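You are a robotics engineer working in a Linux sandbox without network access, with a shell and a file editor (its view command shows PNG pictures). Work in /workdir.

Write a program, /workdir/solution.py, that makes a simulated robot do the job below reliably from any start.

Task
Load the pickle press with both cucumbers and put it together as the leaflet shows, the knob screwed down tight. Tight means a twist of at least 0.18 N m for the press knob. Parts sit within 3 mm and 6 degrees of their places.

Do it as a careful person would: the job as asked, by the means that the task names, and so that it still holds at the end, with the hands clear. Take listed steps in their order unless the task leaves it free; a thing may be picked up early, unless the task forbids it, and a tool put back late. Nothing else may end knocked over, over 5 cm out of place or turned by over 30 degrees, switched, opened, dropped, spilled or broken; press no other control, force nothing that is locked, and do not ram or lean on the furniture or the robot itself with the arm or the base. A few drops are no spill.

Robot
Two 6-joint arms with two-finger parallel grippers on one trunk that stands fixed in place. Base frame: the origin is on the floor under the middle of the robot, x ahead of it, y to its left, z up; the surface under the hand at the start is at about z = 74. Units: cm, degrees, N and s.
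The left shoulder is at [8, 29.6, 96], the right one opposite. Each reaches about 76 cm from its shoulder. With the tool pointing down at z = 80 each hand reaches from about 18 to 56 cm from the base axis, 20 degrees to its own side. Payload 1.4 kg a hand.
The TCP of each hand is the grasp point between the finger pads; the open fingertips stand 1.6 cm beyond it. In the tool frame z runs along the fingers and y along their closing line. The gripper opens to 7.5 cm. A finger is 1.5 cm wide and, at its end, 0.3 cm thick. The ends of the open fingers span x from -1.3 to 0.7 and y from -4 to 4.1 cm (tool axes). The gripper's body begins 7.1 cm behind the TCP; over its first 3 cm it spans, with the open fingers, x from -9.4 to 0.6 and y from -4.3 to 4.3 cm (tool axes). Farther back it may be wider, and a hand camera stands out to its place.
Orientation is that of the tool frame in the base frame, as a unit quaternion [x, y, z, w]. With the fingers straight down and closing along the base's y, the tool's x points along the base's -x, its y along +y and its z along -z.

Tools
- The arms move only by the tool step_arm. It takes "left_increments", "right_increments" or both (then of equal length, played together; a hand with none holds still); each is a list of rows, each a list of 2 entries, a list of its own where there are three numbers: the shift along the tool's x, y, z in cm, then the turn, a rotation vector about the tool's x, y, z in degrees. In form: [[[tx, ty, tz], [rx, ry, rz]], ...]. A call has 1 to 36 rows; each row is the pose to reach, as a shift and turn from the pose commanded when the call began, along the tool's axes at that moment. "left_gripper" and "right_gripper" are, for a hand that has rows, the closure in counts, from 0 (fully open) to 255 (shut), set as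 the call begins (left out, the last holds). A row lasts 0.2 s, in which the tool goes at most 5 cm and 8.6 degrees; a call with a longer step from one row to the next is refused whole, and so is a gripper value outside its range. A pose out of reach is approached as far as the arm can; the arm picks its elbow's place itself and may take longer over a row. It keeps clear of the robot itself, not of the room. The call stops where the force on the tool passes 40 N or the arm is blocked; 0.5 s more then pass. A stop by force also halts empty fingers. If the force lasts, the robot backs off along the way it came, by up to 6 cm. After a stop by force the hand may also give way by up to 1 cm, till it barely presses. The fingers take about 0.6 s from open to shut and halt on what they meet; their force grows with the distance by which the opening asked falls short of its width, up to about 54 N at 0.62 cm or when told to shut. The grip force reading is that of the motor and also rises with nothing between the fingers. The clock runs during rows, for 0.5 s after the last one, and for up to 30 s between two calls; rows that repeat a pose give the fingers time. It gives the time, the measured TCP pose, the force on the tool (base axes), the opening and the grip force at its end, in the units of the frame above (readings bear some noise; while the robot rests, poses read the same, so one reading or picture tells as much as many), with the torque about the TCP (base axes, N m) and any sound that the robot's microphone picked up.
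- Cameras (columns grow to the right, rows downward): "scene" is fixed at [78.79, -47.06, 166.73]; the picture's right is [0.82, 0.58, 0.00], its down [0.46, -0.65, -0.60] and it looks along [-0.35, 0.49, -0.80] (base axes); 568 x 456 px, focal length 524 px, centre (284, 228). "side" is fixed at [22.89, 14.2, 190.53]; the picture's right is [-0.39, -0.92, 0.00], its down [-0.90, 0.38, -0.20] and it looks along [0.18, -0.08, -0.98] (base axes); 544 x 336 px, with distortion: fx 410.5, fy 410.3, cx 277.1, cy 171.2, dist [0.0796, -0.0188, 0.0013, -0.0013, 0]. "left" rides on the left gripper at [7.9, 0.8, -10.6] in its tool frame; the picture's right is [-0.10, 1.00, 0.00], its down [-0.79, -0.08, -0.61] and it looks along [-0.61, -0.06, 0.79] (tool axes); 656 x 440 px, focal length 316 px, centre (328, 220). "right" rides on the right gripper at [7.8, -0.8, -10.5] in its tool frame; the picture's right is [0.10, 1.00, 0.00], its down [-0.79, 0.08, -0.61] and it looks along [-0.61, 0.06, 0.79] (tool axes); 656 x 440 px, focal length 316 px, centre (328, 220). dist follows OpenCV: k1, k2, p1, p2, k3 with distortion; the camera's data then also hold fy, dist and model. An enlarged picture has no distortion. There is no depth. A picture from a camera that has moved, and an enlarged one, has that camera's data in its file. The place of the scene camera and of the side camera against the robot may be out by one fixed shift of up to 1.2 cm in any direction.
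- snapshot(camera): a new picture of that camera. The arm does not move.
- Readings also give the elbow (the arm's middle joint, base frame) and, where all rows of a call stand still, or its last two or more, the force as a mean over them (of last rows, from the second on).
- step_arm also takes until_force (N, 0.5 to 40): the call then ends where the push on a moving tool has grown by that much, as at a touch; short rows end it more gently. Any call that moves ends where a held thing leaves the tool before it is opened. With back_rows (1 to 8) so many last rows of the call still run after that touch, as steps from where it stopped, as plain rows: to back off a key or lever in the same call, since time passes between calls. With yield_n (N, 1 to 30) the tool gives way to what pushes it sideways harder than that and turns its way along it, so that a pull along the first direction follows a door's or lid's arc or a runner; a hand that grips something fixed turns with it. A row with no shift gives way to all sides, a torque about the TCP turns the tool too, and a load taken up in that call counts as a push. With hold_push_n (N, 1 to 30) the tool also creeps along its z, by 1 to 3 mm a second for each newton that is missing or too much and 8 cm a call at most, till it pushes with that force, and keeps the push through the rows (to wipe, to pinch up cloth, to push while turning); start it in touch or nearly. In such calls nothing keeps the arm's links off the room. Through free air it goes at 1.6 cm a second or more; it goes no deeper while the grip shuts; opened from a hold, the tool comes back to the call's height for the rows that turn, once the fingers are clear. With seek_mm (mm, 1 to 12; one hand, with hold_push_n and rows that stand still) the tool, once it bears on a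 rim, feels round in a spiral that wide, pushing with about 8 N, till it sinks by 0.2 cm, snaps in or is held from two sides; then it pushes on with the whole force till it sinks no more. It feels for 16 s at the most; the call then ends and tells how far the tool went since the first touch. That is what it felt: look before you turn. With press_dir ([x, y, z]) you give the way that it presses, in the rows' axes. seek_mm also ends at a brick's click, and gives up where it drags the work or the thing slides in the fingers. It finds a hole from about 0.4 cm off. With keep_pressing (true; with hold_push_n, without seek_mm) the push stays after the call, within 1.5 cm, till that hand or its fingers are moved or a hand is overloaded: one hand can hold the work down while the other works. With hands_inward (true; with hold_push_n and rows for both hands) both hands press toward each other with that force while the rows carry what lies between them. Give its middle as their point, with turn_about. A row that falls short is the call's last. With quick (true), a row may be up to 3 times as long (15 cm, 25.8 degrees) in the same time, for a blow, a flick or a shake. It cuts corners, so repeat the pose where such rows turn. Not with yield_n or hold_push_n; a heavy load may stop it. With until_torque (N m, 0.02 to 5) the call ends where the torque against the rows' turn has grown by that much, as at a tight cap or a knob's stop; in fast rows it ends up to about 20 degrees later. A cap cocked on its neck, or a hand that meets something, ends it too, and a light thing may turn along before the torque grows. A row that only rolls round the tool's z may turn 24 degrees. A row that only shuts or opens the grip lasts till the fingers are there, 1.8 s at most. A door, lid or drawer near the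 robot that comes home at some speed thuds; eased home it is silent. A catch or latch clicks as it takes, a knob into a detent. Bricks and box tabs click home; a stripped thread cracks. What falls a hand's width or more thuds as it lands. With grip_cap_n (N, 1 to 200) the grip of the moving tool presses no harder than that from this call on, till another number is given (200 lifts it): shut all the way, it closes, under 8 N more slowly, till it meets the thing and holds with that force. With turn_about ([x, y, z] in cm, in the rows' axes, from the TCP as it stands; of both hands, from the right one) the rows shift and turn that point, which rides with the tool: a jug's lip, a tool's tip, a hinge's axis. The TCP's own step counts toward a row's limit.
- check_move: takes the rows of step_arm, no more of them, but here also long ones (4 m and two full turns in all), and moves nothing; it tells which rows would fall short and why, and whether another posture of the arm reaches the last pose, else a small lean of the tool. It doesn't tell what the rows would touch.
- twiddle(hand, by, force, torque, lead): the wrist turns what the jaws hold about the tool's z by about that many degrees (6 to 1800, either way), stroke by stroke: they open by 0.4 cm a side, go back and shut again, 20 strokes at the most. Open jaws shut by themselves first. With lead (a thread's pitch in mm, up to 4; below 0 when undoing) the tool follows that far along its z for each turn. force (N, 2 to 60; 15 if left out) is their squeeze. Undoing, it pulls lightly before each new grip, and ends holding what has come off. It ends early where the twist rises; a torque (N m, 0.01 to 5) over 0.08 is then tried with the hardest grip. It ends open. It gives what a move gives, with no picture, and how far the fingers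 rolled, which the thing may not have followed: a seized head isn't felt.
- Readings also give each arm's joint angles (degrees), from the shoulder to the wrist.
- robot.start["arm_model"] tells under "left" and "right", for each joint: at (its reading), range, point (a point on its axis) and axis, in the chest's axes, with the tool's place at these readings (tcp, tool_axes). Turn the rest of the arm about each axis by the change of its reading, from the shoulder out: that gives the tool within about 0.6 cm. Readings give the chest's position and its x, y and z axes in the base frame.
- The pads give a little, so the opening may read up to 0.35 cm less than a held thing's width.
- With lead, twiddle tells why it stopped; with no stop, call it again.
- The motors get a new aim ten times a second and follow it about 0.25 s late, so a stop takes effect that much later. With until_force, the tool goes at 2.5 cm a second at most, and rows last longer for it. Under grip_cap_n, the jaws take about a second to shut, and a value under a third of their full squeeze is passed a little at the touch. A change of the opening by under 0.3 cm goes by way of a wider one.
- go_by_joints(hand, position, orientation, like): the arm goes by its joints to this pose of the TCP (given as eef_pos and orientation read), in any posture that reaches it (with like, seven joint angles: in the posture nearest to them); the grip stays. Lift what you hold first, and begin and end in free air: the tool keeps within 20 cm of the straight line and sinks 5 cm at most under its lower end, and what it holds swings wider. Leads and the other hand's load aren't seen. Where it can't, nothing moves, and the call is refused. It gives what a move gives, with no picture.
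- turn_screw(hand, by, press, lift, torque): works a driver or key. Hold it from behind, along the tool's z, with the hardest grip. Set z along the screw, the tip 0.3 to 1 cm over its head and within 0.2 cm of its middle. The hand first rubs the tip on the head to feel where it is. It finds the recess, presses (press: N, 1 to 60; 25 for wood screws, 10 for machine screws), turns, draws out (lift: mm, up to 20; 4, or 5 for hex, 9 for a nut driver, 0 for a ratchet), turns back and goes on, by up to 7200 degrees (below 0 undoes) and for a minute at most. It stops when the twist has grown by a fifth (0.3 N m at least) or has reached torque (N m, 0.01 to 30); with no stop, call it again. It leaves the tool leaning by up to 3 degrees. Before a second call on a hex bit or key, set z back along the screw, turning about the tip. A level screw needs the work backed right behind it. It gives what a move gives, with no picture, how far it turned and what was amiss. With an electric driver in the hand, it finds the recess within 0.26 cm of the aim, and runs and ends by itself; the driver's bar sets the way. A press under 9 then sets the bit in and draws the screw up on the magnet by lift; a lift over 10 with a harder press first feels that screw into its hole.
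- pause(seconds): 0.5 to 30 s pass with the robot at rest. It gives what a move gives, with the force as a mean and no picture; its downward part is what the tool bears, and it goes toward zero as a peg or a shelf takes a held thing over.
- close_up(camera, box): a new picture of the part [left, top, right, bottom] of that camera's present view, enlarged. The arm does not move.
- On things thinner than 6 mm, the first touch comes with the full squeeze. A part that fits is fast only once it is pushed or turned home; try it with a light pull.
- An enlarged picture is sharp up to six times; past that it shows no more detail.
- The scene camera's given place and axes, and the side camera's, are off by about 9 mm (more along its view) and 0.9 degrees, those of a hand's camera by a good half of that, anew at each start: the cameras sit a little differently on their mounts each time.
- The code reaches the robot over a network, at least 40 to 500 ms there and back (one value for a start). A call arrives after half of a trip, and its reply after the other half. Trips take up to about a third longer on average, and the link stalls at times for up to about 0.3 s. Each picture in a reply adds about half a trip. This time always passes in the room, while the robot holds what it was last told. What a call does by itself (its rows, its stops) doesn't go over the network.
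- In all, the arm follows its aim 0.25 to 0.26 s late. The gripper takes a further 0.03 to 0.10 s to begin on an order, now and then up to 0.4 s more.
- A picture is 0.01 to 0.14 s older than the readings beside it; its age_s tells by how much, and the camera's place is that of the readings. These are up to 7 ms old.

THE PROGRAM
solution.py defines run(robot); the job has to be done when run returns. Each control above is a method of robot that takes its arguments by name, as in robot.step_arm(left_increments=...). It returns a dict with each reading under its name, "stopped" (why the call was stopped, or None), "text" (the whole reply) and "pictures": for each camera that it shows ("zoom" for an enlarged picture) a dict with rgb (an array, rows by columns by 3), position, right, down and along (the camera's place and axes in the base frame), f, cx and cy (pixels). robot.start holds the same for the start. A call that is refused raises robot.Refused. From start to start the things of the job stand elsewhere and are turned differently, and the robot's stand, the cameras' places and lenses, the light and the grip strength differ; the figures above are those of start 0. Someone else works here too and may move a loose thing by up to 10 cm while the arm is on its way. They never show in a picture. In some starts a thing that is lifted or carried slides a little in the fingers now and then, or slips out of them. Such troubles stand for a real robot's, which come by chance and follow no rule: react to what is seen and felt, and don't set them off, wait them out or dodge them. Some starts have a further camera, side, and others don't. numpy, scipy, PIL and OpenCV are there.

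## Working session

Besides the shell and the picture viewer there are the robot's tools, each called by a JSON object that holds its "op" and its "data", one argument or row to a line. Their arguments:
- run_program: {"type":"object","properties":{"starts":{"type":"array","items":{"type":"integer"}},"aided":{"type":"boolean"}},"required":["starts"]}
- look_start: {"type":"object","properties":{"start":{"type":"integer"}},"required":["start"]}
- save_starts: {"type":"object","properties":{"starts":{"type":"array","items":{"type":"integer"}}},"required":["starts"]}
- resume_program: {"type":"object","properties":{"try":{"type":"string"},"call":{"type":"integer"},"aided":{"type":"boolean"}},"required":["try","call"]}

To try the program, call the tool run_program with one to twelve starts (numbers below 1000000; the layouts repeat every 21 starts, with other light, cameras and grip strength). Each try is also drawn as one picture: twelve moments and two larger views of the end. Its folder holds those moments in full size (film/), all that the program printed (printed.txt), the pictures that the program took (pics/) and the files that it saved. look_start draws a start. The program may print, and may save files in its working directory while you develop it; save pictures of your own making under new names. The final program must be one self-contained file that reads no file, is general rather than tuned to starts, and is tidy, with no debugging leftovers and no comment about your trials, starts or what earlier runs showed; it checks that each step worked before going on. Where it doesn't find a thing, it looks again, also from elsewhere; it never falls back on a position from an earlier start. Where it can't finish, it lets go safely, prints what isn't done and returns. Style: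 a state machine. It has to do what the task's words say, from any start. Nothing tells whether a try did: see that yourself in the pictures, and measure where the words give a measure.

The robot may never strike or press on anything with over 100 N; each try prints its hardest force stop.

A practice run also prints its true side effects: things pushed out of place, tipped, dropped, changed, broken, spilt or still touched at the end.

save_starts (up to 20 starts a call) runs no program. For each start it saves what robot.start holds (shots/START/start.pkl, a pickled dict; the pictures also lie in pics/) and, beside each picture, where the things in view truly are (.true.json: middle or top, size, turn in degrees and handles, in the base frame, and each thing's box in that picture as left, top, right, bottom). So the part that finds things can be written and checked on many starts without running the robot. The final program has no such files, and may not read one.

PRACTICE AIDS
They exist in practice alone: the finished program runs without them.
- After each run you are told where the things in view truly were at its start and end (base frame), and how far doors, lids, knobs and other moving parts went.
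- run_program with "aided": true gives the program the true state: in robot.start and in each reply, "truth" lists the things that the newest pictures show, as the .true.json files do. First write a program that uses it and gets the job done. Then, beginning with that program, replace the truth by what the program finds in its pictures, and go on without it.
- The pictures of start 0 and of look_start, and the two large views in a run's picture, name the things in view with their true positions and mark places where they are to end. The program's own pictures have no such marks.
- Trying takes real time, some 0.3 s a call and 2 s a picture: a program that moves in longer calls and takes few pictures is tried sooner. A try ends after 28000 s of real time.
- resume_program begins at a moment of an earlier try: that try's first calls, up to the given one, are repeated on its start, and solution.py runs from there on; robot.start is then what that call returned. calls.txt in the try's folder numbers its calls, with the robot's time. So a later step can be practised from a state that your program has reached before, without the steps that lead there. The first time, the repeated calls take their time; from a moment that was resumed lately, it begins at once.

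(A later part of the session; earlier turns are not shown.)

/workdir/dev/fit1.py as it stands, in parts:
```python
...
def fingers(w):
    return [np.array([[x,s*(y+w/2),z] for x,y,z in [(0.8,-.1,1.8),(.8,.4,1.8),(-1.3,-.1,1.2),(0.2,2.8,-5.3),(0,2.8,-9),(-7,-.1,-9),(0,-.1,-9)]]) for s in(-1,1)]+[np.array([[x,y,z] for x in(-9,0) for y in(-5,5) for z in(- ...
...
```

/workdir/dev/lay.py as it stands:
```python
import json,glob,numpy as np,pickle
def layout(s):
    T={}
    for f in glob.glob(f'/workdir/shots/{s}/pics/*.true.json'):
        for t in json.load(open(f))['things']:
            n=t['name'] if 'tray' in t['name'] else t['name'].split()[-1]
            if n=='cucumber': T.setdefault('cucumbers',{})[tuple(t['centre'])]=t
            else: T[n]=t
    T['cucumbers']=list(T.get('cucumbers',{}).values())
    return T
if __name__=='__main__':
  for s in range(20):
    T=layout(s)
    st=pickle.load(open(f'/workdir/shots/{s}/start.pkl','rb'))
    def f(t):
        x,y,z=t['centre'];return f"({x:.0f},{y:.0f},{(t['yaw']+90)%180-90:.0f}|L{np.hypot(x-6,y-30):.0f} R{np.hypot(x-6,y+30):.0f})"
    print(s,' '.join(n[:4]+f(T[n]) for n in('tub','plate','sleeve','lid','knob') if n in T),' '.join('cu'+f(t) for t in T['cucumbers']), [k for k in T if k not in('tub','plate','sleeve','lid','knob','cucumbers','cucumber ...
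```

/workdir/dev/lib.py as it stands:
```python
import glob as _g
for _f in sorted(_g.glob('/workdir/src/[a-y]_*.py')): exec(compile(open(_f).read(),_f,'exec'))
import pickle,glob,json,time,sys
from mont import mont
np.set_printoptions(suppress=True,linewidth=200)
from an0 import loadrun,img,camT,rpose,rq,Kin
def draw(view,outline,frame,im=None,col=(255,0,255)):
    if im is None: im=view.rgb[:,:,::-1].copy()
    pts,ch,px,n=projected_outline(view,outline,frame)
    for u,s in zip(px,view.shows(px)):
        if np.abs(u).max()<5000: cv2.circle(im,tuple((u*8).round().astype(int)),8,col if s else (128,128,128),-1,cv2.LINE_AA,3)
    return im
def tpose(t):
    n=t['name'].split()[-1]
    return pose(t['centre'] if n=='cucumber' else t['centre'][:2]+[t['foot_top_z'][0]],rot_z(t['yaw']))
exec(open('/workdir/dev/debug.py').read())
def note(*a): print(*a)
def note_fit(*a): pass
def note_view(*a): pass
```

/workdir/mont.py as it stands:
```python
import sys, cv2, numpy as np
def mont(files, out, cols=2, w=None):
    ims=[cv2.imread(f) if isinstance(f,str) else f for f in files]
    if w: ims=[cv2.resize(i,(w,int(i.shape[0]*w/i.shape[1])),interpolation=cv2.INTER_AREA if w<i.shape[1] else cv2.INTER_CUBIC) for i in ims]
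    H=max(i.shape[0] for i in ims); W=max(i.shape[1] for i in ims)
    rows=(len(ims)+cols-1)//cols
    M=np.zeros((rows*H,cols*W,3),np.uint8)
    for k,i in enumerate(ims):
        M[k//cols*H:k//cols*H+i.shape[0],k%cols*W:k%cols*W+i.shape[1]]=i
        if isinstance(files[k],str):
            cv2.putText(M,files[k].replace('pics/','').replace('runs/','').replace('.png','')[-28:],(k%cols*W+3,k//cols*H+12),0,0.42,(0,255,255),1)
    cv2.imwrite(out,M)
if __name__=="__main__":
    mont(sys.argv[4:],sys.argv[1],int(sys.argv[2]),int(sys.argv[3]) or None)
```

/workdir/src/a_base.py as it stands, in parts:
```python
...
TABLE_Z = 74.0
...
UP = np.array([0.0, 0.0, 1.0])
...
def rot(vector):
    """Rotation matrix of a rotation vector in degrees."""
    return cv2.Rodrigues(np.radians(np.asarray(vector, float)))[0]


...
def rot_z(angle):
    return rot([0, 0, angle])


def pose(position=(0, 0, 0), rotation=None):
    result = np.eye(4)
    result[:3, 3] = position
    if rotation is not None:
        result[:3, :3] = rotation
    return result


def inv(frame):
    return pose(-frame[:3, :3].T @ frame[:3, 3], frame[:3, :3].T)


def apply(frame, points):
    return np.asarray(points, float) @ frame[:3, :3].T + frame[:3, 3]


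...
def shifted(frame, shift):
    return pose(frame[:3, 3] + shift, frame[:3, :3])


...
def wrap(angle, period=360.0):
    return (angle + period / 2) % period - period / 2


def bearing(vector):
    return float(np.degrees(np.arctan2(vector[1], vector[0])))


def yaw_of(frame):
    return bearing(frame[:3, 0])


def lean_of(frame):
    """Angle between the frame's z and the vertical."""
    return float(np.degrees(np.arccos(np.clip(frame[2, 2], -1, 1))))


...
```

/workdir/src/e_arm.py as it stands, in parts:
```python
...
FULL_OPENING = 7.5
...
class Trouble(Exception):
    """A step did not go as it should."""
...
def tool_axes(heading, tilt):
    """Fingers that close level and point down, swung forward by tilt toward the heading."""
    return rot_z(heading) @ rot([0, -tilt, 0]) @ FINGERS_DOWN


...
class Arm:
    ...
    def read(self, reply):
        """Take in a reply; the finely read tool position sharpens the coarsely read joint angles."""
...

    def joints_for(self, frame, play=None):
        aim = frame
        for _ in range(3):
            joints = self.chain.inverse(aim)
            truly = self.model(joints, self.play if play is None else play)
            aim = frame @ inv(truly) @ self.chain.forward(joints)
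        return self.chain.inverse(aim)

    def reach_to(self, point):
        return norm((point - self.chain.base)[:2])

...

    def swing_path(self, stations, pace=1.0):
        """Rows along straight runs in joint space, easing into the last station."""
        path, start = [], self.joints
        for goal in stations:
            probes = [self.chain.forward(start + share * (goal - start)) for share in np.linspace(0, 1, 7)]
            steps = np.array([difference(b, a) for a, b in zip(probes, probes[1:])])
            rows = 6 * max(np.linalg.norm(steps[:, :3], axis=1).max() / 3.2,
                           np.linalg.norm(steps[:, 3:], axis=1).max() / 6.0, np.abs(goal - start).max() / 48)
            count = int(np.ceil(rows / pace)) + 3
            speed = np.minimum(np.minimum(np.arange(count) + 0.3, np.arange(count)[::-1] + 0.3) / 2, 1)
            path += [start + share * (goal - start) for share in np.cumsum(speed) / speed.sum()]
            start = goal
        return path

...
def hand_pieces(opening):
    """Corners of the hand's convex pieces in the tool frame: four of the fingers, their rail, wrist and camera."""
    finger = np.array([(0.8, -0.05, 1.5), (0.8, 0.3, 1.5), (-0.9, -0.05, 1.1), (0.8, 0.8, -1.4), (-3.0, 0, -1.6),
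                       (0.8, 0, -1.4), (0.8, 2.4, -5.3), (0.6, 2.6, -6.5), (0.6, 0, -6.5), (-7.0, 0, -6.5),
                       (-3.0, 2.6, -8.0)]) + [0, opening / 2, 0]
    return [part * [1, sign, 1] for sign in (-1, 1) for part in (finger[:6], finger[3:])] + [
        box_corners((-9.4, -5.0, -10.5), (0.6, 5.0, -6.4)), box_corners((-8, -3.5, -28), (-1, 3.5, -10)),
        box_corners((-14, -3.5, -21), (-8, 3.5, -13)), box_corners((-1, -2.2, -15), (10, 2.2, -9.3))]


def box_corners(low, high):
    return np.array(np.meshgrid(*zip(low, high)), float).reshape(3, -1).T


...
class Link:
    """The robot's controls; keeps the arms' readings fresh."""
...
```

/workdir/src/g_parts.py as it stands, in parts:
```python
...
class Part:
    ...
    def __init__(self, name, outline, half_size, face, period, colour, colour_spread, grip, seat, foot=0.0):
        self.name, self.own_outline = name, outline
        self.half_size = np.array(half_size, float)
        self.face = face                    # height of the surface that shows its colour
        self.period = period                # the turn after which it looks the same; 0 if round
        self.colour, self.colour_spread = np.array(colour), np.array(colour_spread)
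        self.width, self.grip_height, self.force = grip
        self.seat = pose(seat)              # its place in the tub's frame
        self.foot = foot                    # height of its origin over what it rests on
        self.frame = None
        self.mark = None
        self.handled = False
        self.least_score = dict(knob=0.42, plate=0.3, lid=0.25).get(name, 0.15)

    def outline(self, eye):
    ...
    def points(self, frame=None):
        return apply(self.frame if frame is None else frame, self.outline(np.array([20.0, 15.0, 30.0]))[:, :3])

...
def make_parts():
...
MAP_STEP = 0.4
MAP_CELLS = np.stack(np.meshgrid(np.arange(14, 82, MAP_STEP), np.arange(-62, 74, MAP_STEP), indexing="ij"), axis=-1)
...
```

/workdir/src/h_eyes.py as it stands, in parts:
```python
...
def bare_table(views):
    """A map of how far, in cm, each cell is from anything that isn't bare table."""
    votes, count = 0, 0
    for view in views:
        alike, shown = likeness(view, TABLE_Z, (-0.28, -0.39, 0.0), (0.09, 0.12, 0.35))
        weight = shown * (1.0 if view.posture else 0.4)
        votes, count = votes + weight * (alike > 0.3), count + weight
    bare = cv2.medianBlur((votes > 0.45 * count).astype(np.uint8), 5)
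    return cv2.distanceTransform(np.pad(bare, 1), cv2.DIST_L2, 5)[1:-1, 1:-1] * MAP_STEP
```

{"op": "run_program", "data": {
  "starts": [0,4,11,14],
  "aided": true
}}

```text
start 0: the program ran to its end; ended at 55 s after 24 calls; force stops 0; side effects: none; picture: runs/006_start0/film.png
truly, at the start (base frame, cm): pickle tub middle [38.6, 17.5, 79.0], turned -178.0 degrees; cucumber middle [53.3, 56.6, 75.7], turned -7.0 degrees; cucumber middle [51.4, 51.1, 75.7], turned -7.0 degrees; press plate middle [50.8, 41.1, 75.8], turned -7.0 degrees; press sleeve middle [40.8, -20.5, 75.4], turned -26.0 degrees; press lid middle [54.5, -0.1, 75.5], turned 0.0 degrees; press knob middle [58.2, -26.1, 75.6], turned 114.0 degrees; cucumber tray middle [51.5, 47.0, 74.6], turned -97.0 degrees
truly, at the end (base frame, cm): pickle tub middle [38.6, 17.5, 79.0], turned -178.0 degrees; cucumber middle [53.3, 56.6, 75.7], turned -7.0 degrees; cucumber middle [51.4, 51.1, 75.7], turned -7.0 degrees; press plate middle [50.8, 41.1, 75.8], turned -7.0 degrees; press sleeve middle [40.8, -20.5, 75.4], turned -26.0 degrees; press lid middle [54.5, -0.1, 75.5], turned 0.0 degrees; press knob middle [58.2, -26.1, 75.6], turned 114.0 degrees; cucumber tray middle [51.5, 47.0, 74.6], turned -97.0 degrees

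start 4: the program ran to its end; ended at 67 s after 24 calls; force stops 0; side effects: none; picture: runs/006_start4/film.png
truly, at the start (base frame, cm): pickle tub middle [55.5, 1.5, 79.0], turned -83.0 degrees; cucumber middle [52.8, 39.5, 75.7], turned -8.0 degrees; cucumber middle [50.8, 34.0, 75.7], turned -8.0 degrees; press plate middle [50.0, 24.0, 75.8], turned -8.0 degrees; press sleeve middle [44.5, -29.1, 75.8], turned -62.0 degrees; press lid middle [52.2, -19.0, 75.5], turned 1.0 degrees; press knob middle [39.9, -5.7, 75.6], turned 147.0 degrees; cucumber tray middle [50.8, 29.9, 74.6], turned -98.0 degrees; oak tray middle [52.3, -23.6, 74.6], turned -89.0 degrees
truly, at the end (base frame, cm): pickle tub middle [55.5, 1.5, 79.0], turned -83.0 degrees; cucumber middle [52.8, 39.5, 75.7], turned -8.0 degrees; cucumber middle [50.8, 34.0, 75.7], turned -8.0 degrees; press plate middle [50.0, 24.0, 75.8], turned -8.0 degrees; press sleeve middle [44.5, -29.1, 75.8], turned -62.0 degrees; press lid middle [52.2, -19.0, 75.5], turned 1.0 degrees; press knob middle [39.9, -5.7, 75.6], turned 147.0 degrees; cucumber tray middle [50.8, 29.9, 74.6], turned -98.0 degrees; oak tray middle [52.3, -23.6, 74.6], turned -89.0 degrees

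start 11: the program ran to its end; ended at 57 s after 24 calls; force stops 0; side effects: none; picture: runs/006_start11/film.png
truly, at the start (base frame, cm): pickle tub middle [60.4, -5.3, 79.0], turned -94.0 degrees; cucumber middle [57.0, 33.1, 75.7], turned -4.0 degrees; cucumber middle [55.5, 27.5, 75.7], turned -4.0 degrees; press plate middle [55.4, 17.4, 75.8], turned -4.0 degrees; press sleeve middle [37.6, -31.2, 75.4], turned -174.0 degrees; press lid middle [59.5, -25.1, 75.5], turned 0.0 degrees; press knob middle [44.4, -11.3, 75.6], turned 69.0 degrees; oak tray middle [59.5, -29.7, 74.6], turned -90.0 degrees; cucumber tray middle [55.8, 23.4, 74.6], turned -94.0 degrees
truly, at the end (base frame, cm): pickle tub middle [60.4, -5.3, 79.0], turned -94.0 degrees; cucumber middle [57.0, 33.1, 75.7], turned -4.0 degrees; cucumber middle [55.5, 27.5, 75.7], turned -4.0 degrees; press plate middle [55.4, 17.4, 75.8], turned -4.0 degrees; press sleeve middle [37.6, -31.2, 75.4], turned -174.0 degrees; press lid middle [59.5, -25.1, 75.5], turned 0.0 degrees; press knob middle [44.4, -11.3, 75.6], turned 69.0 degrees; oak tray middle [59.5, -29.7, 74.6], turned -90.0 degrees; cucumber tray middle [55.8, 23.4, 74.6], turned -94.0 degrees

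start 14: the program ran to its end; ended at 55 s after 24 calls; force stops 0; side effects: none; picture: runs/006_start14/film.png
truly, at the start (base frame, cm): pickle tub middle [54.2, 5.8, 79.0], turned -96.0 degrees; cucumber middle [54.2, 42.1, 75.7], turned 14.0 degrees; cucumber middle [54.4, 36.3, 75.7], turned 14.0 degrees; press plate middle [57.5, 26.7, 75.8], turned 14.0 degrees; press sleeve middle [54.8, -37.9, 75.4], turned 76.0 degrees; press lid middle [56.5, -19.5, 75.5], turned 84.0 degrees; press knob middle [74.6, -37.8, 75.6], turned -11.0 degrees; cucumber tray middle [56.0, 32.6, 74.6], turned -76.0 degrees
truly, at the end (base frame, cm): pickle tub middle [54.2, 5.8, 79.0], turned -96.0 degrees; cucumber middle [54.2, 42.1, 75.7], turned 14.0 degrees; cucumber middle [54.4, 36.3, 75.7], turned 14.0 degrees; press plate middle [57.5, 26.7, 75.8], turned 14.0 degrees; press sleeve middle [54.8, -37.9, 75.4], turned 76.0 degrees; press lid middle [56.5, -19.5, 75.5], turned 84.0 degrees; press knob middle [74.6, -37.8, 75.6], turned -11.0 degrees; cucumber tray middle [56.0, 32.6, 74.6], turned -76.0 degrees
```

```bash
cd /workdir && cut -c1-230 runs/006_start0/notes.txt | grep -v " fit "; for s in 4 11 14; do grep -E "MARK|places|fingers" runs/006_start$s/notes.txt | cut -c1-250; done; ./py mont.py tmp/m.png 2 680 runs/006_start{0,4,11,14}/bare.png
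```

```text
1 3s go left [-30.9   0.9 103.2  75.4  90.   -0.8] [ 0.31 -0.06 -0.27  0.19  0.47  0.05] 12.6
2 6s go right [-30.7   0.9 103.2  75.4  90.   -0.8] [ 0.04 -0.19 -0.25  0.2  -0.04 -0.01] 12.6
5 8s go left [-9.7 -5.4 99.2 75.6 90.1  0.4] [-0.06 -0.34  0.06 -0.2  -0.27  0.35] 12.4
7 8s    learn left lid [ 0.    0.    0.11  0.46 -1.23  0.01] [0.21 0.21 0.22 0.41 0.41 0.38]
7 8s    learn left plate [ 0.    0.    0.11 -0.17  0.07  0.  ] [0.15 0.05 0.18 0.65 0.49 0.32]
7 8s    learn left tub [ 0.    0.   -0.07  0.07 -0.09  0.  ] [0.07 0.05 0.08 0.25 0.32 0.23]
8 12s go left [ 24.5  -9.6 102.9  70.9  90.2  -0.5] [-0.15 -0.19  0.43 -0.24  0.15 -0.16] 15.4
9 12s    learn left lid [-0.22 -0.14  0.16 -0.02 -0.05  0.07] [0.28 0.2  0.28 0.62 0.52 0.42]
9 12s    learn left plate [-0.06 -0.28 -0.29 -0.74  0.59  0.08] [0.17 0.08 0.19 0.48 0.41 0.28]
9 12s    learn left tub [ 0.11 -0.03 -0.06 -0.29  0.02  0.09] [0.07 0.03 0.09 0.32 0.31 0.25]
10 18s go left [19.1 35.5 57.4 85.1 90.  48.8] [-0.18  0.49 -0.28  0.2  -0.1  -0.63] 2.9
11 18s    learn left lid [-0.06  0.27 -0.02 -0.25  0.77 -0.01] [0.06 0.04 0.1  0.47 0.34 0.2 ]
11 18s    learn left tub [-0.12  0.12  0.03 -0.38  0.18  0.18] [0.05 0.03 0.09 0.3  0.36 0.27]
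12 24s go left [ 31.9   8.7  91.9  74.   86.  -43.4] [-0.02 -0.01  0.3  -0.19 -0.19  0.74] 14.0
13 24s    learn left tub [-0.06 -0.07  0.03 -0.33  0.33 -0.12] [0.04 0.03 0.06 0.27 0.36 0.23]
14 31s go left [-30.4   1.3 102.8  74.1  90.1  -1.1] [-0.25 -0.08 -0.05  0.24  0.14 -0.56] 13.9
14 31s [ 0.    0.23  0.17  1.16  0.37  0.64  0.    0.02  0.08  0.22 -0.   -0.   -0.13 -0.    0.01 -0.04 -0.08 -0.03  0.   -0.   -0.03 -0.06 -0.66 -0.    0.02 -0.   -0.    0.13  0.14 -0.01]
15 33s go right [-9.5 -5.3 99.2 75.6 90.   0.6] [-0.08 -0.16  0.3  -0.16 -0.06  0.15] 12.4
17 33s    learn right lid [-1.33  0.07 -0.54 -0.25  0.9   2.19] [0.2  0.2  0.23 0.43 0.39 0.38]
18 38s go right [ 24.4  -9.3 102.8  72.6  90.   -2.1] [0.05 0.01 0.04 0.04 0.09 0.05] 15.4
19 38s    learn right lid [-0.11  0.17  0.78  0.57  0.34  0.54] [0.29 0.2  0.28 0.63 0.49 0.42]
19 38s    learn right plate [ 0.37  0.67 -0.61  1.4   0.65  1.65] [0.25 0.66 0.35 0.54 0.72 1.02]
19 38s    learn right tub [ 0.49  0.64 -0.39  0.53 -0.12  0.63] [0.09 0.18 0.14 0.3  0.36 0.47]
20 43s go right [19.2 35.8 57.4 86.4 90.  47.4] [-0.18 -0.21  0.64 -0.46 -0.08 -0.31] 1.6
21 43s    learn right lid [0.25 0.17 0.14 0.35 1.14 0.43] [0.06 0.04 0.1  0.51 0.34 0.2 ]
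22 49s go right [ 31.7   9.3  91.4  75.7  86.4 -44.8] [-0.04  0.54 -0.59  0.32 -0.02  0.06] 12.3
23 49s    learn right lid [-0.29  0.04  0.45  0.99  1.03  0.66] [0.12 0.13 0.18 0.57 0.43 0.36]
24 56s go right [-30.3   1.9 102.4  75.8  90.3  -2.1] [ 0.51 -0.18  0.1  -0.45  0.26  0.43] 12.2
24 56s [ 0.01 -0.04  0.01 -0.06 -0.14  1.6   0.    0.04  0.06  0.2   0.   -0.   -0.12 -0.   -0.   -0.03 -0.09 -0.03 -0.13  0.02 -0.18 -0.13 -0.67  0.    0.   -0.02  0.   -0.02 -0.    0.06]
24 56s MARK lid [53.96  0.01 74.41] y0.6 l0.0 [([54.5, -0.1, 75.5], 0.0, 0, 74.4)]
24 56s MARK plate [49.91 41.2  74.4 ] y-6.8 l0.0 [([50.8, 41.1, 75.8], -7.0, 0, 74.4)]
24 56s MARK tub [37.97 17.5  73.99] y1.8 l0.0 [([38.6, 17.5, 79.0], -178.0, 0, 74.0)]
24 56s   places tub [(np.float64(2.43), '[38.   17.5  73.96] y1.7 l0.0')] [([38.6, 17.5, 79.0], -178.0, 0, 74.0)]
24 56s   places first cucumber [(np.float64(0.99), '[53.13 54.14 75.37] y-7.7 l0.0'), (np.float64(0.83), '[50.62 51.5  75.39] y-7.0 l0.0'), (np.float64(0.35), '[51.2  48.55 75.44] y-7.2 l0.0')] [([53.3, 56.6, 75.7], -7.0, 11, 74.1
24 56s   places plate [(np.float64(2.62), '[50.03 41.24 74.42] y-7.0 l0.0'), (np.float64(0.55), '[50.77 38.57 74.17] y-7.0 l0.0')] [([50.8, 41.1, 75.8], -7.0, 0, 74.4)]
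24 56s   places sleeve [(np.float64(2.33), '[ 40.46 -20.54  74.09] y-3.5 l0.0')] [([40.8, -20.5, 75.4], -26.0, 0, 74.0)]
24 56s   places lid [(np.float64(5.22), '[54.11 -0.11 74.2 ] y0.3 l0.0')] [([54.5, -0.1, 75.5], 0.0, 0, 74.4)]
24 56s   places knob [(np.float64(2.12), '[ 57.06 -25.85  74.53] y-6.4 l0.0'), (np.float64(0.61), '[ 58.24 -28.18  74.44] y-6.5 l0.0')] [([58.2, -26.1, 75.6], 114.0, 0, 74.0)]
6 10s   fit fingers [-0.71  0.36  0.6 ] y-0.1 l0.3 m0.90 v1.00 [0.01 0.01 0.02 0.14 0.15 0.21]
16 40s   fit fingers [ 0.68 -0.19 -0.22] y-0.3 l0.4 m0.90 v1.00 [0.01 0.01 0.02 0.15 0.13 0.2 ]
24 67s MARK lid [ 51.82 -19.15  74.4 ] y0.7 l0.0 [([52.2, -19.0, 75.5], 1.0, 0, 74.4)]
24 67s MARK plate [49.81 23.85 74.4 ] y-8.3 l0.0 [([50.0, 24.0, 75.8], -8.0, 0, 74.4)]
24 67s MARK tub [55.38  1.36 74.  ] y-83.3 l0.0 [([55.5, 1.5, 79.0], -83.0, 0, 74.0)]
24 67s   places tub [(np.float64(1.83), '[55.4   1.3  73.95] y-83.4 l0.0')] [([55.5, 1.5, 79.0], -83.0, 0, 74.0)]
24 67s   places first cucumber [(np.float64(1.36), '[51.2  33.95 75.27] y-7.6 l0.0'), (np.float64(0.95), '[53.17 39.44 75.33] y-7.1 l0.0'), (np.float64(0.17), '[49.03 32.51 75.51] y-8.0 l0.0')] [([52.8, 39.5, 75.7], -8.0, 11, 74.1), ([50.8, 34.0, 75.
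24 67s   places plate [(np.float64(3.78), '[49.92 23.87 74.37] y-8.3 l0.0')] [([50.0, 24.0, 75.8], -8.0, 0, 74.4)]
24 67s   places sleeve [(np.float64(1.78), '[ 44.39 -30.18  74.23] y0.0 l0.0')] [([44.5, -29.1, 75.8], -62.0, 0, 74.4)]
24 67s   places lid [(np.float64(3.3), '[ 51.89 -19.22  74.39] y0.9 l0.0')] [([52.2, -19.0, 75.5], 1.0, 0, 74.4)]
24 67s   places knob [(np.float64(4.73), '[39.13 -5.13 74.52] y-32.8 l0.0')] [([39.9, -5.7, 75.6], 147.0, 0, 74.0)]
6 9s   fit fingers [-0.28  0.45 -0.03] y-0.3 l0.1 m0.93 v1.00 [0.01 0.01 0.02 0.14 0.14 0.2 ]
16 34s   fit fingers [-0.48  0.37  1.29] y-0.1 l0.3 m0.84 v1.00 [0.01 0.01 0.03 0.16 0.16 0.21]
24 57s MARK lid [ 57.74 -25.72  74.4 ] y-2.8 l0.0 [([59.5, -25.1, 75.5], 0.0, 0, 74.4)]
24 57s MARK plate [54.4  17.33 74.4 ] y-3.3 l0.0 [([55.4, 17.4, 75.8], -4.0, 0, 74.4)]
24 57s MARK tub [59.74 -5.36 74.  ] y-93.2 l0.0 [([60.4, -5.3, 79.0], -94.0, 0, 74.0)]
24 57s   places tub [(np.float64(0.52), '[59.72 -5.36 73.97] y-93.2 l0.0')] [([60.4, -5.3, 79.0], -94.0, 0, 74.0)]
24 57s   places first cucumber [(np.float64(0.96), '[54.59 27.61 75.31] y-5.1 l0.0'), (np.float64(0.91), '[56.59 32.9  75.3 ] y-4.5 l0.0')] [([57.0, 33.1, 75.7], -4.0, 11, 74.1), ([55.5, 27.5, 75.7], -4.0, 11, 74.1)]
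24 57s   places plate [(np.float64(3.12), '[54.61 17.4  74.29] y-3.4 l0.0')] [([55.4, 17.4, 75.8], -4.0, 0, 74.4)]
24 57s   places sleeve [(np.float64(1.77), '[ 37.1  -31.64  74.06] y0.0 l0.0')] [([37.6, -31.2, 75.4], -174.0, 0, 74.0)]
24 57s   places lid [(np.float64(1.14), '[ 57.78 -25.75  74.29] y-2.9 l0.0'), (np.float64(0.25), '[ 60.26 -24.22  74.58] y-0.7 l0.0')] [([59.5, -25.1, 75.5], 0.0, 0, 74.4)]
24 57s   places knob [(np.float64(3.54), '[ 43.35 -10.71  74.56] y7.8 l0.0'), (np.float64(0.61), '[ 44.22 -12.8   74.62] y7.0 l0.0')] [([44.4, -11.3, 75.6], 69.0, 0, 74.0)]
6 8s   fit fingers [-0.17  0.2  -0.64] y-0.0 l0.6 m0.94 v1.00 [0.01 0.01 0.02 0.13 0.13 0.2 ]
16 33s   fit fingers [ 0.44  0.04 -0.56] y0.1 l0.7 m0.91 v1.00 [0.01 0.01 0.02 0.14 0.13 0.2 ]
24 55s MARK lid [ 56.33 -19.04  74.4 ] y83.9 l0.0 [([56.5, -19.5, 75.5], 84.0, 0, 74.4)]
24 55s MARK plate [57.25 26.44 74.4 ] y13.9 l0.0 [([57.5, 26.7, 75.8], 14.0, 0, 74.4)]
24 55s MARK tub [53.89  5.52 74.  ] y83.7 l0.0 [([54.2, 5.8, 79.0], -96.0, 0, 74.0)]
24 55s   places tub [(np.float64(0.74), '[53.89  5.52 74.03] y83.7 l0.0')] [([54.2, 5.8, 79.0], -96.0, 0, 74.0)]
24 55s   places first cucumber [(np.float64(0.95), '[54.08 38.21 75.37] y15.6 l0.0'), (np.float64(0.82), '[57.18 44.01 75.48] y14.0 l0.0'), (np.float64(0.79), '[56.95 50.29 75.52] y13.3 l0.0'), (np.float64(0.5), '[54.25 43.08 75.41] y14.6 l0.0')] [([
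24 55s   places plate [(np.float64(2.7), '[57.17 26.45 74.39] y13.8 l0.0'), (np.float64(0.9), '[60.   33.3  74.55] y12.6 l0.0')] [([57.5, 26.7, 75.8], 14.0, 0, 74.4)]
24 55s   places sleeve [(np.float64(1.16), '[ 54.03 -38.09  74.03] y-6.5 l0.0'), (np.float64(0.2), '[ 55.95 -34.06  74.18] y0.3 l0.0')] [([54.8, -37.9, 75.4], 76.0, 0, 74.0)]
24 55s   places lid [(np.float64(1.98), '[ 56.23 -19.03  74.38] y84.0 l0.0')] [([56.5, -19.5, 75.5], 84.0, 0, 74.4)]
24 55s   places knob [(np.float64(1.94), '[ 73.47 -36.88  74.34] y-9.3 l0.0'), (np.float64(0.84), '[ 75.73 -34.54  74.28] y-10.8 l0.0')] [([74.6, -37.8, 75.6], -11.0, 0, 74.0)]
```

View /workdir/tmp/m.png

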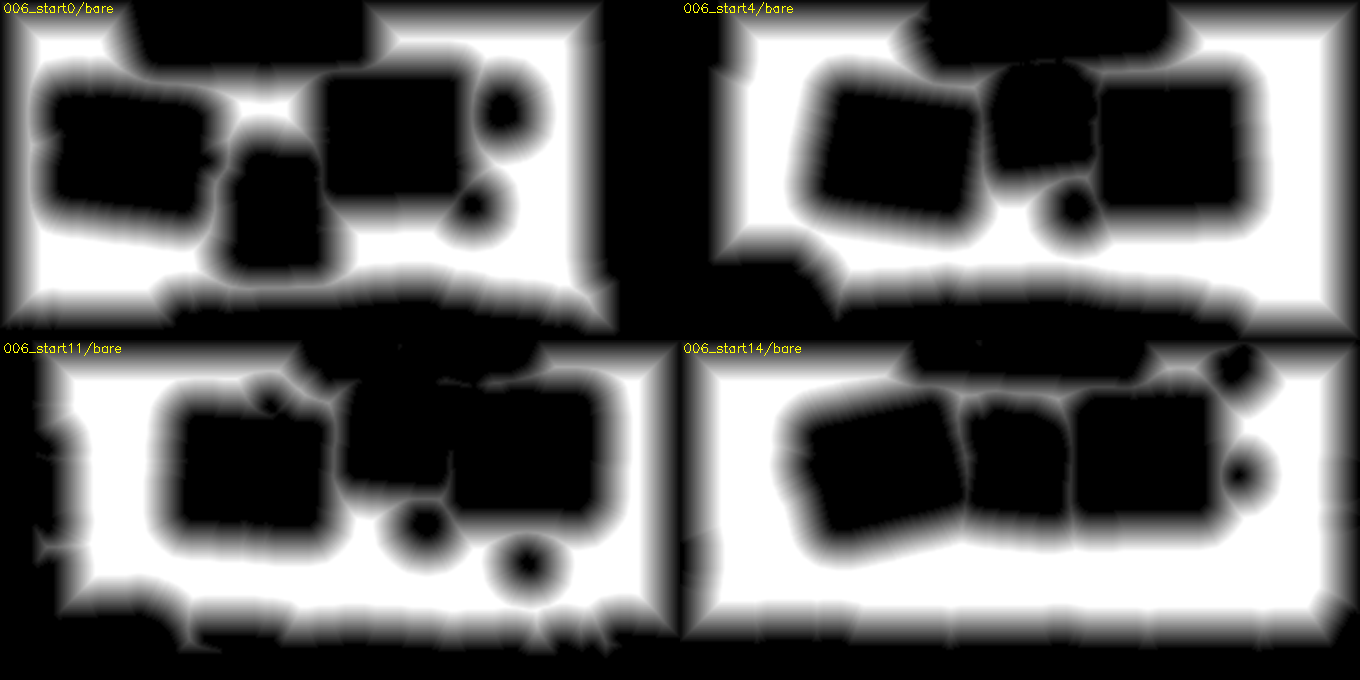

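```bash
cd /workdir && cat > src/i_plan.py <<'E'


# ---------------------------------------------------------------- planning

PAD = np.array([0.0, 0.0, 0.75])
TRAVEL_Z = TABLE_Z + 17.0
LOOK_BACK = 10.0
SIGHT_ANGLE = 18.0


@lru_cache(maxsize=None)
def hand_faces(opening):
    return [ConvexHull(piece).equations for piece in hand_pieces(opening)]


def clearance(frame, opening, points):
    """The least gap between the hand at this pose and any of the points."""
    local = apply(inv(frame), points)
    return min(np.max(local @ faces[:, :3].T + faces[:, 3], axis=1).min() for faces in hand_faces(round(opening, 1)))


def backed(frame, distance):
    return frame @ pose([0, 0, -distance])


def raised(frame, z=TRAVEL_Z):
    return shifted(frame, UP * max(z - frame[2, 3], 0.0))


def strain(arm, *frames):
    """How awkward the worst of these poses is for the arm; infinite if one is out of reach."""
    worst = 0.0
    for frame in frames:
        joints = arm.joints_for(frame, rounds=1)
        room = arm.chain.room(joints)
        if room < 2.0:
            return np.inf
        worst = max(worst, (max(12 - room, 0) / 7) ** 2 + ((joints[4] - 90) / 45) ** 2 + (joints[5] / 110) ** 2)
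    return worst


def crowding(gap, wanted):
    return 4 * max(1 - gap / wanted, 0) ** 2 if gap > -0.15 else np.inf


def wide_opening(part):
    return min(part.width + (1.8 if part.foot else 2.4), FULL_OPENING)


def holds(arm, part):
    """Ways to hold the part, as (cost, pose of the part in the tool frame)."""
    outward = bearing(part.frame[:3, 3] - arm.chain.base) - yaw_of(part.frame)
    if part.foot:
        headings, offsets = (0, 180), (-4.2, -3.4, 2.2, 3.0, 3.8)
    else:
        headings, offsets = range(0, 360, 60) if part.name == "knob" else outward + np.arange(-80, 81, 20), (0,)
    for heading, offset, tilt in product(headings, offsets, range(0, 56, 5)):
        if abs(wrap(heading - outward)) < 105:
            grip = pose(offset * rot_z(heading)[:, 0] + part.grip_height * UP, tool_axes(heading, tilt))
            yield (tilt / 30) ** 2 + (offset / 5) ** 2, pose(PAD) @ inv(grip)


def tilt_of(held):
    """Angle between the fingers and the upright axis of the part they hold."""
    return 180 - lean_of(held)


def pick_options(arms, part, obstacles):
    """Workable ways to pick the part up, as (cost, arm, pose of the part in the tool frame), the best first."""
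    options = []
    for arm in arms:
        for cost, held in holds(arm, part) if arm.reach_to(part.frame[:3, 3]) < 76 else ():
            tool = part.frame @ inv(held)
            cost += strain(arm, tool, raised(tool, TRAVEL_Z - 3), backed(tool, LOOK_BACK))
            if cost < np.inf:
                gap = min(clearance(backed(tool, back), wide_opening(part), obstacles) for back in (0, 3, 6, LOOK_BACK))
                options.append((cost + crowding(gap, 0.6 if part.fitted else 1.2), arm, held))
    return sorted((option for option in options if option[0] < np.inf), key=lambda option: option[0])


def placements(arm, part, held, target):
    """Poses of the held part that amount to the target."""
    if part.period == 180:
        rolls = (0, -6, 6) if part.foot else (0,)
        return [target @ pose(rotation=rot([roll, 0, 0]) @ rot_z(turn)) for turn in (0, 180) for roll in rolls]
    outward = bearing(target[:3, 3] - arm.chain.base) + 90 - bearing((target @ inv(held))[:3, 1])
    return [target @ pose(rotation=rot_z(outward + turn)) for turn in (0, -35, 35)]


def best_placement(arm, part, held, target, obstacles):
    """The easiest way to put the held part at the target, as (cost, pose relative to the target)."""
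    best = (np.inf, None)
    for frame in placements(arm, part, held, target):
        tool = frame @ inv(held)
        cost = strain(arm, tool, raised(tool, TRAVEL_Z - 2))
        if cost < best[0]:
            cost += crowding(clearance(tool, part.width + 0.4, obstacles), 0.7)
            best = min(best, (cost, inv(target) @ frame), key=lambda entry: entry[0])
    return best


def plan_carry(options, part, target, obstacles, most_tilt=60):
    """The pick option that best suits a target, as (cost, arm, pose in the tool frame); the cost may be infinite."""
    best = (np.inf, None, None)
    for cost, arm, held in options:
        if cost < best[0] and tilt_of(held) <= most_tilt + 0.1:
            cost += best_placement(arm, part, held, target, obstacles)[0]
            best = min(best, (cost, arm, held), key=lambda entry: entry[0])
    return best


def looking_pose(arm, point, distance, heading, tilt):
    """A tool pose from which the camera sees the point, that far off, clear of the fingers."""
    sight = rot([0, -SIGHT_ANGLE, 0]) @ [0, 0, distance]
    return pose(point, tool_axes(heading, tilt)) @ pose(-arm.mount[:3, 3] - sight)


def best_look(arm, point, distance, swing=0.0, tilt=0.0, avoid=None):
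    """The reachable looking pose nearest to the wish that keeps away from the points in avoid."""
    outward = bearing(point - arm.chain.base)
    best = (np.inf, None)
    for more, turn, lean in product((0, 6, 12, 20, 30), (0, -20, 20, -40, 40, -60, 60), range(0, 51, 10)):
        cost = more / 8 + (turn / 50) ** 2 + ((lean - tilt) / 15) ** 2
        frame = looking_pose(arm, point, distance + more, outward + swing + turn, lean)
        if cost < best[0] and frame[2, 3] > TRAVEL_Z - 1:
            cost += strain(arm, frame)
            if cost < best[0] and (avoid is None or clearance(frame, FULL_OPENING, avoid) > 6):
                best = (cost, frame)
    if best[1] is None:
        raise Trouble(f"the {arm.side} hand has nowhere to look from")
    return best[1]


def footprint(part, frame, margin=0.0):
    """The cells of the table's map that a part covers."""
    return np.all(np.abs((MAP_CELLS - frame[:2, 3]) @ frame[:2, :2]) < part.half_size + margin, axis=2)


def free_spots(bare, parts, part, turn=0.0):
    """A map of the gap, in cm, that the part would have round it at each cell of the table."""
    free = bare | (footprint(part, part.frame, 1.2) if part.name == "tub" else False)
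    for other in parts:
        if other is not part and not other.fitted:
            free = free & ~footprint(other, other.frame, 1.5 if other.period < 180 or other.name == "tub" else 0.0)
    gaps = cv2.distanceTransform(np.pad(free, 1).astype(np.uint8), cv2.DIST_L2, 5)[1:-1, 1:-1] * MAP_STEP
    middle = pose([*MAP_CELLS[32, 32], 0], rot_z(yaw_of(part.frame) + turn))
    return cv2.erode(gaps, footprint(part, middle)[:65, :65].astype(np.uint8), borderValue=0)
E
./py - <<'E'
s=open('/workdir/src/e_arm.py').read()
s=s.replace('''    def joints_for(self, frame, play=None):
        aim = frame
        for _ in range(3):''','''    def joints_for(self, frame, play=None, rounds=3):
        aim = frame
        for _ in range(rounds):''')
s=s.replace('''box_corners((-1, -2.2, -15), (10, 2.2, -9.3))]''','''np.vstack([camera, camera * [1, -1, 1]])]''')
s=s.replace('''    return [part * [1, sign, 1] for sign in (-1, 1) for part in (finger[:6], finger[3:])] + [''','''    camera = np.array([(-1, 1.5, -11.5), (-1, 1.5, -15), (9.3, 2.4, -9.3), (11.3, 2.4, -11.9), (8.4, 2.4, -14.2)])
    return [part * [1, sign, 1] for sign in (-1, 1) for part in (finger[:6], finger[3:])] + [''')
s=s.replace('''    def swing_path(self, stations, pace=1.0):
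        """Rows along straight runs in joint space, easing into the last station."""
        path, start = [], self.joints
''','''    def swing_path(self, stations, pace=1.0):
        """Rows along straight runs in joint space, easing into each station."""
        path, start = [], self.joints
''')
open('/workdir/src/e_arm.py','w').write(s)
s=open('/workdir/src/h_eyes.py').read()
s=s.replace('''    """A map of how far, in cm, each cell is from anything that isn't bare table."""''','''    """A map of the cells that most of the views show as bare table."""')'''[:-2])
s=s.replace('''    bare = cv2.medianBlur((votes > 0.45 * count).astype(np.uint8), 5)
    return cv2.distanceTransform(np.pad(bare, 1), cv2.DIST_L2, 5)[1:-1, 1:-1] * MAP_STEP
''','''    return cv2.medianBlur((votes > 0.45 * count).astype(np.uint8), 5) > 0
''').replace("(-0.28, -0.39, 0.0), (0.09, 0.12, 0.35)","(-0.27, -0.38, -0.15), (0.075, 0.11, 0.45)")
open('/workdir/src/h_eyes.py','w').write(s)
s=open('/workdir/src/g_parts.py').read()
s=s.replace("        self.handled = False\n","        self.handled = False\n        self.fitted = False\n")
open('/workdir/src/g_parts.py','w').write(s)
E
cat > dev/pl.py <<'E'
from lib import *
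from lay import layout
class R: pass
r=R();r.start=pickle.load(open('shots/0/start.pkl','rb'))
L=Link(r);a=L.arms['left'];arms=list(L.arms.values())
for z in(77,86,89,91):
    print(z,[(d,a.joints_for(pose([6+d,30,z],tool_axes(0,0)))[1:4].round().tolist()) for d in (18,22,30,38,42,44,46,48)])
def obst(parts,part):
    tub=parts[0]
    return np.vstack([p.points() for p in parts[1:] if p is not part and not p.fitted]+[apply(tub.frame,(wall_outline if part is tub else tub_outline)(np.array([20.,15,30]))[:,:3])])
for s in range(20):
    T=layout(s);P=make_parts();t0=time.time()
    for p in P: p.frame=tpose(T[p.name]) if p.name in T else tpose(T['cucumbers'][p.name[0]=='f'])
    o=f'{s}'
    tub=P[0]
    for p in P:
        ob=obst(P,p);op=pick_options(arms,p,ob)
        if p is tub:
            if a.reach_to(tub.frame[:3,3])<43: continue
            tg=pose([31,9,74],tub.frame[:3,:3])
        else: tg=tub.frame@p.seat
        c,arm,held=plan_carry(op,p,tg,ob,0 if p.name=='knob' else 40)
        if p is tub: tub.frame=tg
        if arm is None: o+=f' | {p.name[:5]} stage({op[0][1].side[0]} t{tilt_of(op[0][2]):.0f} c{op[0][0]:.1f})' if op else f' | {p.name[:5]} NONE'
        else: o+=f' | {p.name[:5]} {arm.side[0]} t{tilt_of(held):.0f} c{c:.1f}'+(f' o{held[0,3]:.1f}' if p.foot else '')
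        p.fitted=p is not tub
    print(o,round(time.time()-t0,1))
E
./py dev/pl.py
```

```text
77 [(18, [13.0, 146.0, 21.0]), (22, [19.0, 136.0, 24.0]), (30, [32.0, 115.0, 33.0]), (38, [46.0, 89.0, 44.0]), (42, [54.0, 74.0, 52.0]), (44, [59.0, 64.0, 56.0]), (46, [65.0, 53.0, 62.0]), (48, [73.0, 36.0, 70.0])]
86 [(18, [-4.0, 136.0, 47.0]), (22, [5.0, 127.0, 47.0]), (30, [21.0, 107.0, 51.0]), (38, [37.0, 82.0, 60.0]), (42, [47.0, 65.0, 68.0]), (44, [53.0, 54.0, 72.0]), (46, [61.0, 39.0, 79.0]), (48, [74.0, 8.0, 92.0])]
89 [(18, [-7.0, 132.0, 55.0]), (22, [2.0, 123.0, 54.0]), (30, [18.0, 103.0, 58.0]), (38, [36.0, 77.0, 66.0]), (42, [46.0, 59.0, 74.0]), (44, [53.0, 47.0, 79.0]), (46, [64.0, 26.0, 89.0]), (48, [71.0, 1.0, 95.0])]
91 [(18, [-8.0, 128.0, 60.0]), (22, [0.0, 120.0, 59.0]), (30, [17.0, 100.0, 62.0]), (38, [35.0, 74.0, 71.0]), (42, [46.0, 55.0, 78.0]), (44, [54.0, 41.0, 84.0]), (46, [68.0, 11.0, 98.0]), (48, [69.0, -4.0, 97.0])]
0 | first l t15 c3.6 o-4.0 | secon l t15 c3.6 o-4.0 | plate l t5 c0.1 | sleev r t30 c1.0 | lid l t30 c1.0 | knob stage(r t20 c0.5) 4.2
1 | tub l t25 c0.7 | first l t10 c2.5 o3.0 | secon l t15 c3.7 o-4.0 | plate l t5 c0.1 | sleev r t5 c0.1 | lid r t10 c0.2 | knob stage(r t0 c0.0) 5.0
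2 | first l t15 c3.6 o-4.0 | secon l t15 c3.7 o-4.0 | plate l t5 c0.1 | sleev r t40 c3.1 | lid l t30 c1.1 | knob stage(r t0 c0.0) 4.2
3 | tub l t20 c0.5 | first l t15 c3.7 o3.7 | secon l t15 c3.8 o-4.0 | plate l t5 c0.2 | sleev r t10 c0.1 | lid r t15 c0.4 | knob l t0 c1.6 5.2
4 | tub l t30 c1.0 | first l t10 c2.5 o3.0 | secon l t15 c3.6 o3.7 | plate l t0 c0.1 | sleev r t5 c0.2 | lid r t5 c0.2 | knob stage(r t0 c0.0) 7.0
5 | first l t10 c2.5 o3.0 | secon l t15 c3.8 o-4.0 | plate l t0 c0.1 | sleev l t15 c0.3 | lid l t15 c0.3 | knob stage(r t45 c2.4) 4.1
6 | first l t10 c2.4 o3.0 | secon l t15 c3.6 o-4.0 | plate l t0 c0.0 | sleev l t0 c0.0 | lid l t20 c0.5 | knob stage(r t0 c0.0) 5.4
7 | tub l t15 c0.3 | first l t15 c3.6 o3.7 | secon l t15 c3.6 o-4.0 | plate l t10 c0.2 | sleev r t5 c0.5 | lid r t20 c0.7 | knob stage(r t20 c0.5) 4.4
8 | first l t0 c2.1 o2.2 | secon l t10 c2.4 o3.0 | plate l t0 c0.0 | sleev r t35 c1.6 | lid l t25 c0.9 | knob stage(r t15 c0.3) 4.8
9 | tub l t5 c0.1 | first l t15 c3.9 o-4.0 | secon l t15 c3.9 o-4.0 | plate l t5 c0.1 | sleev r t5 c0.0 | lid r t30 c1.5 | knob stage(r t40 c2.1) 3.7
10 | tub l t25 c0.7 | first l t10 c2.6 o3.0 | secon l t15 c3.7 o-4.0 | plate l t5 c0.2 | sleev r t5 c0.0 | lid r t5 c0.2 | knob stage(r t15 c0.3) 4.5
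11 | tub r t35 c1.5 | first l t15 c3.8 o-4.0 | secon l t15 c3.7 o-4.0 | plate l t15 c0.5 | sleev r t5 c0.0 | lid r t20 c0.6 | knob stage(r t0 c0.0) 4.8
12 | first l t10 c2.5 o3.0 | secon l t15 c3.6 o-4.0 | plate l t0 c0.0 | sleev l t20 c0.4 | lid l t25 c0.8 | knob stage(r t0 c0.0) 4.3
13 | first l t10 c2.4 o3.0 | secon l t15 c3.5 o-4.0 | plate l t0 c0.0 | sleev r t35 c1.7 | lid l t20 c0.6 | knob stage(r t5 c0.1) 4.9
14 | tub l t20 c0.5 | first l t15 c3.8 o-4.0 | secon l t15 c3.8 o-4.0 | plate l t15 c0.7 | sleev r t10 c0.2 | lid r t15 c0.5 | knob stage(r t55 c3.4) 4.2
15 | tub l t25 c0.7 | first l t15 c3.9 o-4.0 | secon l t15 c3.8 o-4.0 | plate l t20 c0.8 | sleev r t10 c0.1 | lid r t25 c0.8 | knob stage(r t0 c0.0) 3.4
16 | tub l t20 c0.6 | first l t10 c2.5 o3.0 | secon l t15 c3.7 o-4.0 | plate l t5 c0.1 | sleev r t5 c0.0 | lid r t15 c0.4 | knob stage(r t10 c0.1) 4.0
17 | tub l t30 c1.1 | first l t15 c3.5 o3.7 | secon l t15 c3.6 o-4.0 | plate l t10 c0.2 | sleev r t10 c0.2 | lid r t10 c0.3 | knob stage(r t0 c0.0) 4.1
18 | tub l t20 c0.5 | first l t10 c2.5 o3.0 | secon l t15 c3.7 o3.7 | plate l t5 c0.1 | sleev r t5 c0.0 | lid r t20 c0.5 | knob stage(r t40 c2.0) 4.7
19 | tub l t15 c0.3 | first l t15 c3.7 o3.7 | secon l t15 c3.7 o-4.0 | plate l t5 c0.1 | sleev l t0 c0.0 | lid r t15 c0.4 | knob stage(r t5 c0.1) 3.9
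```

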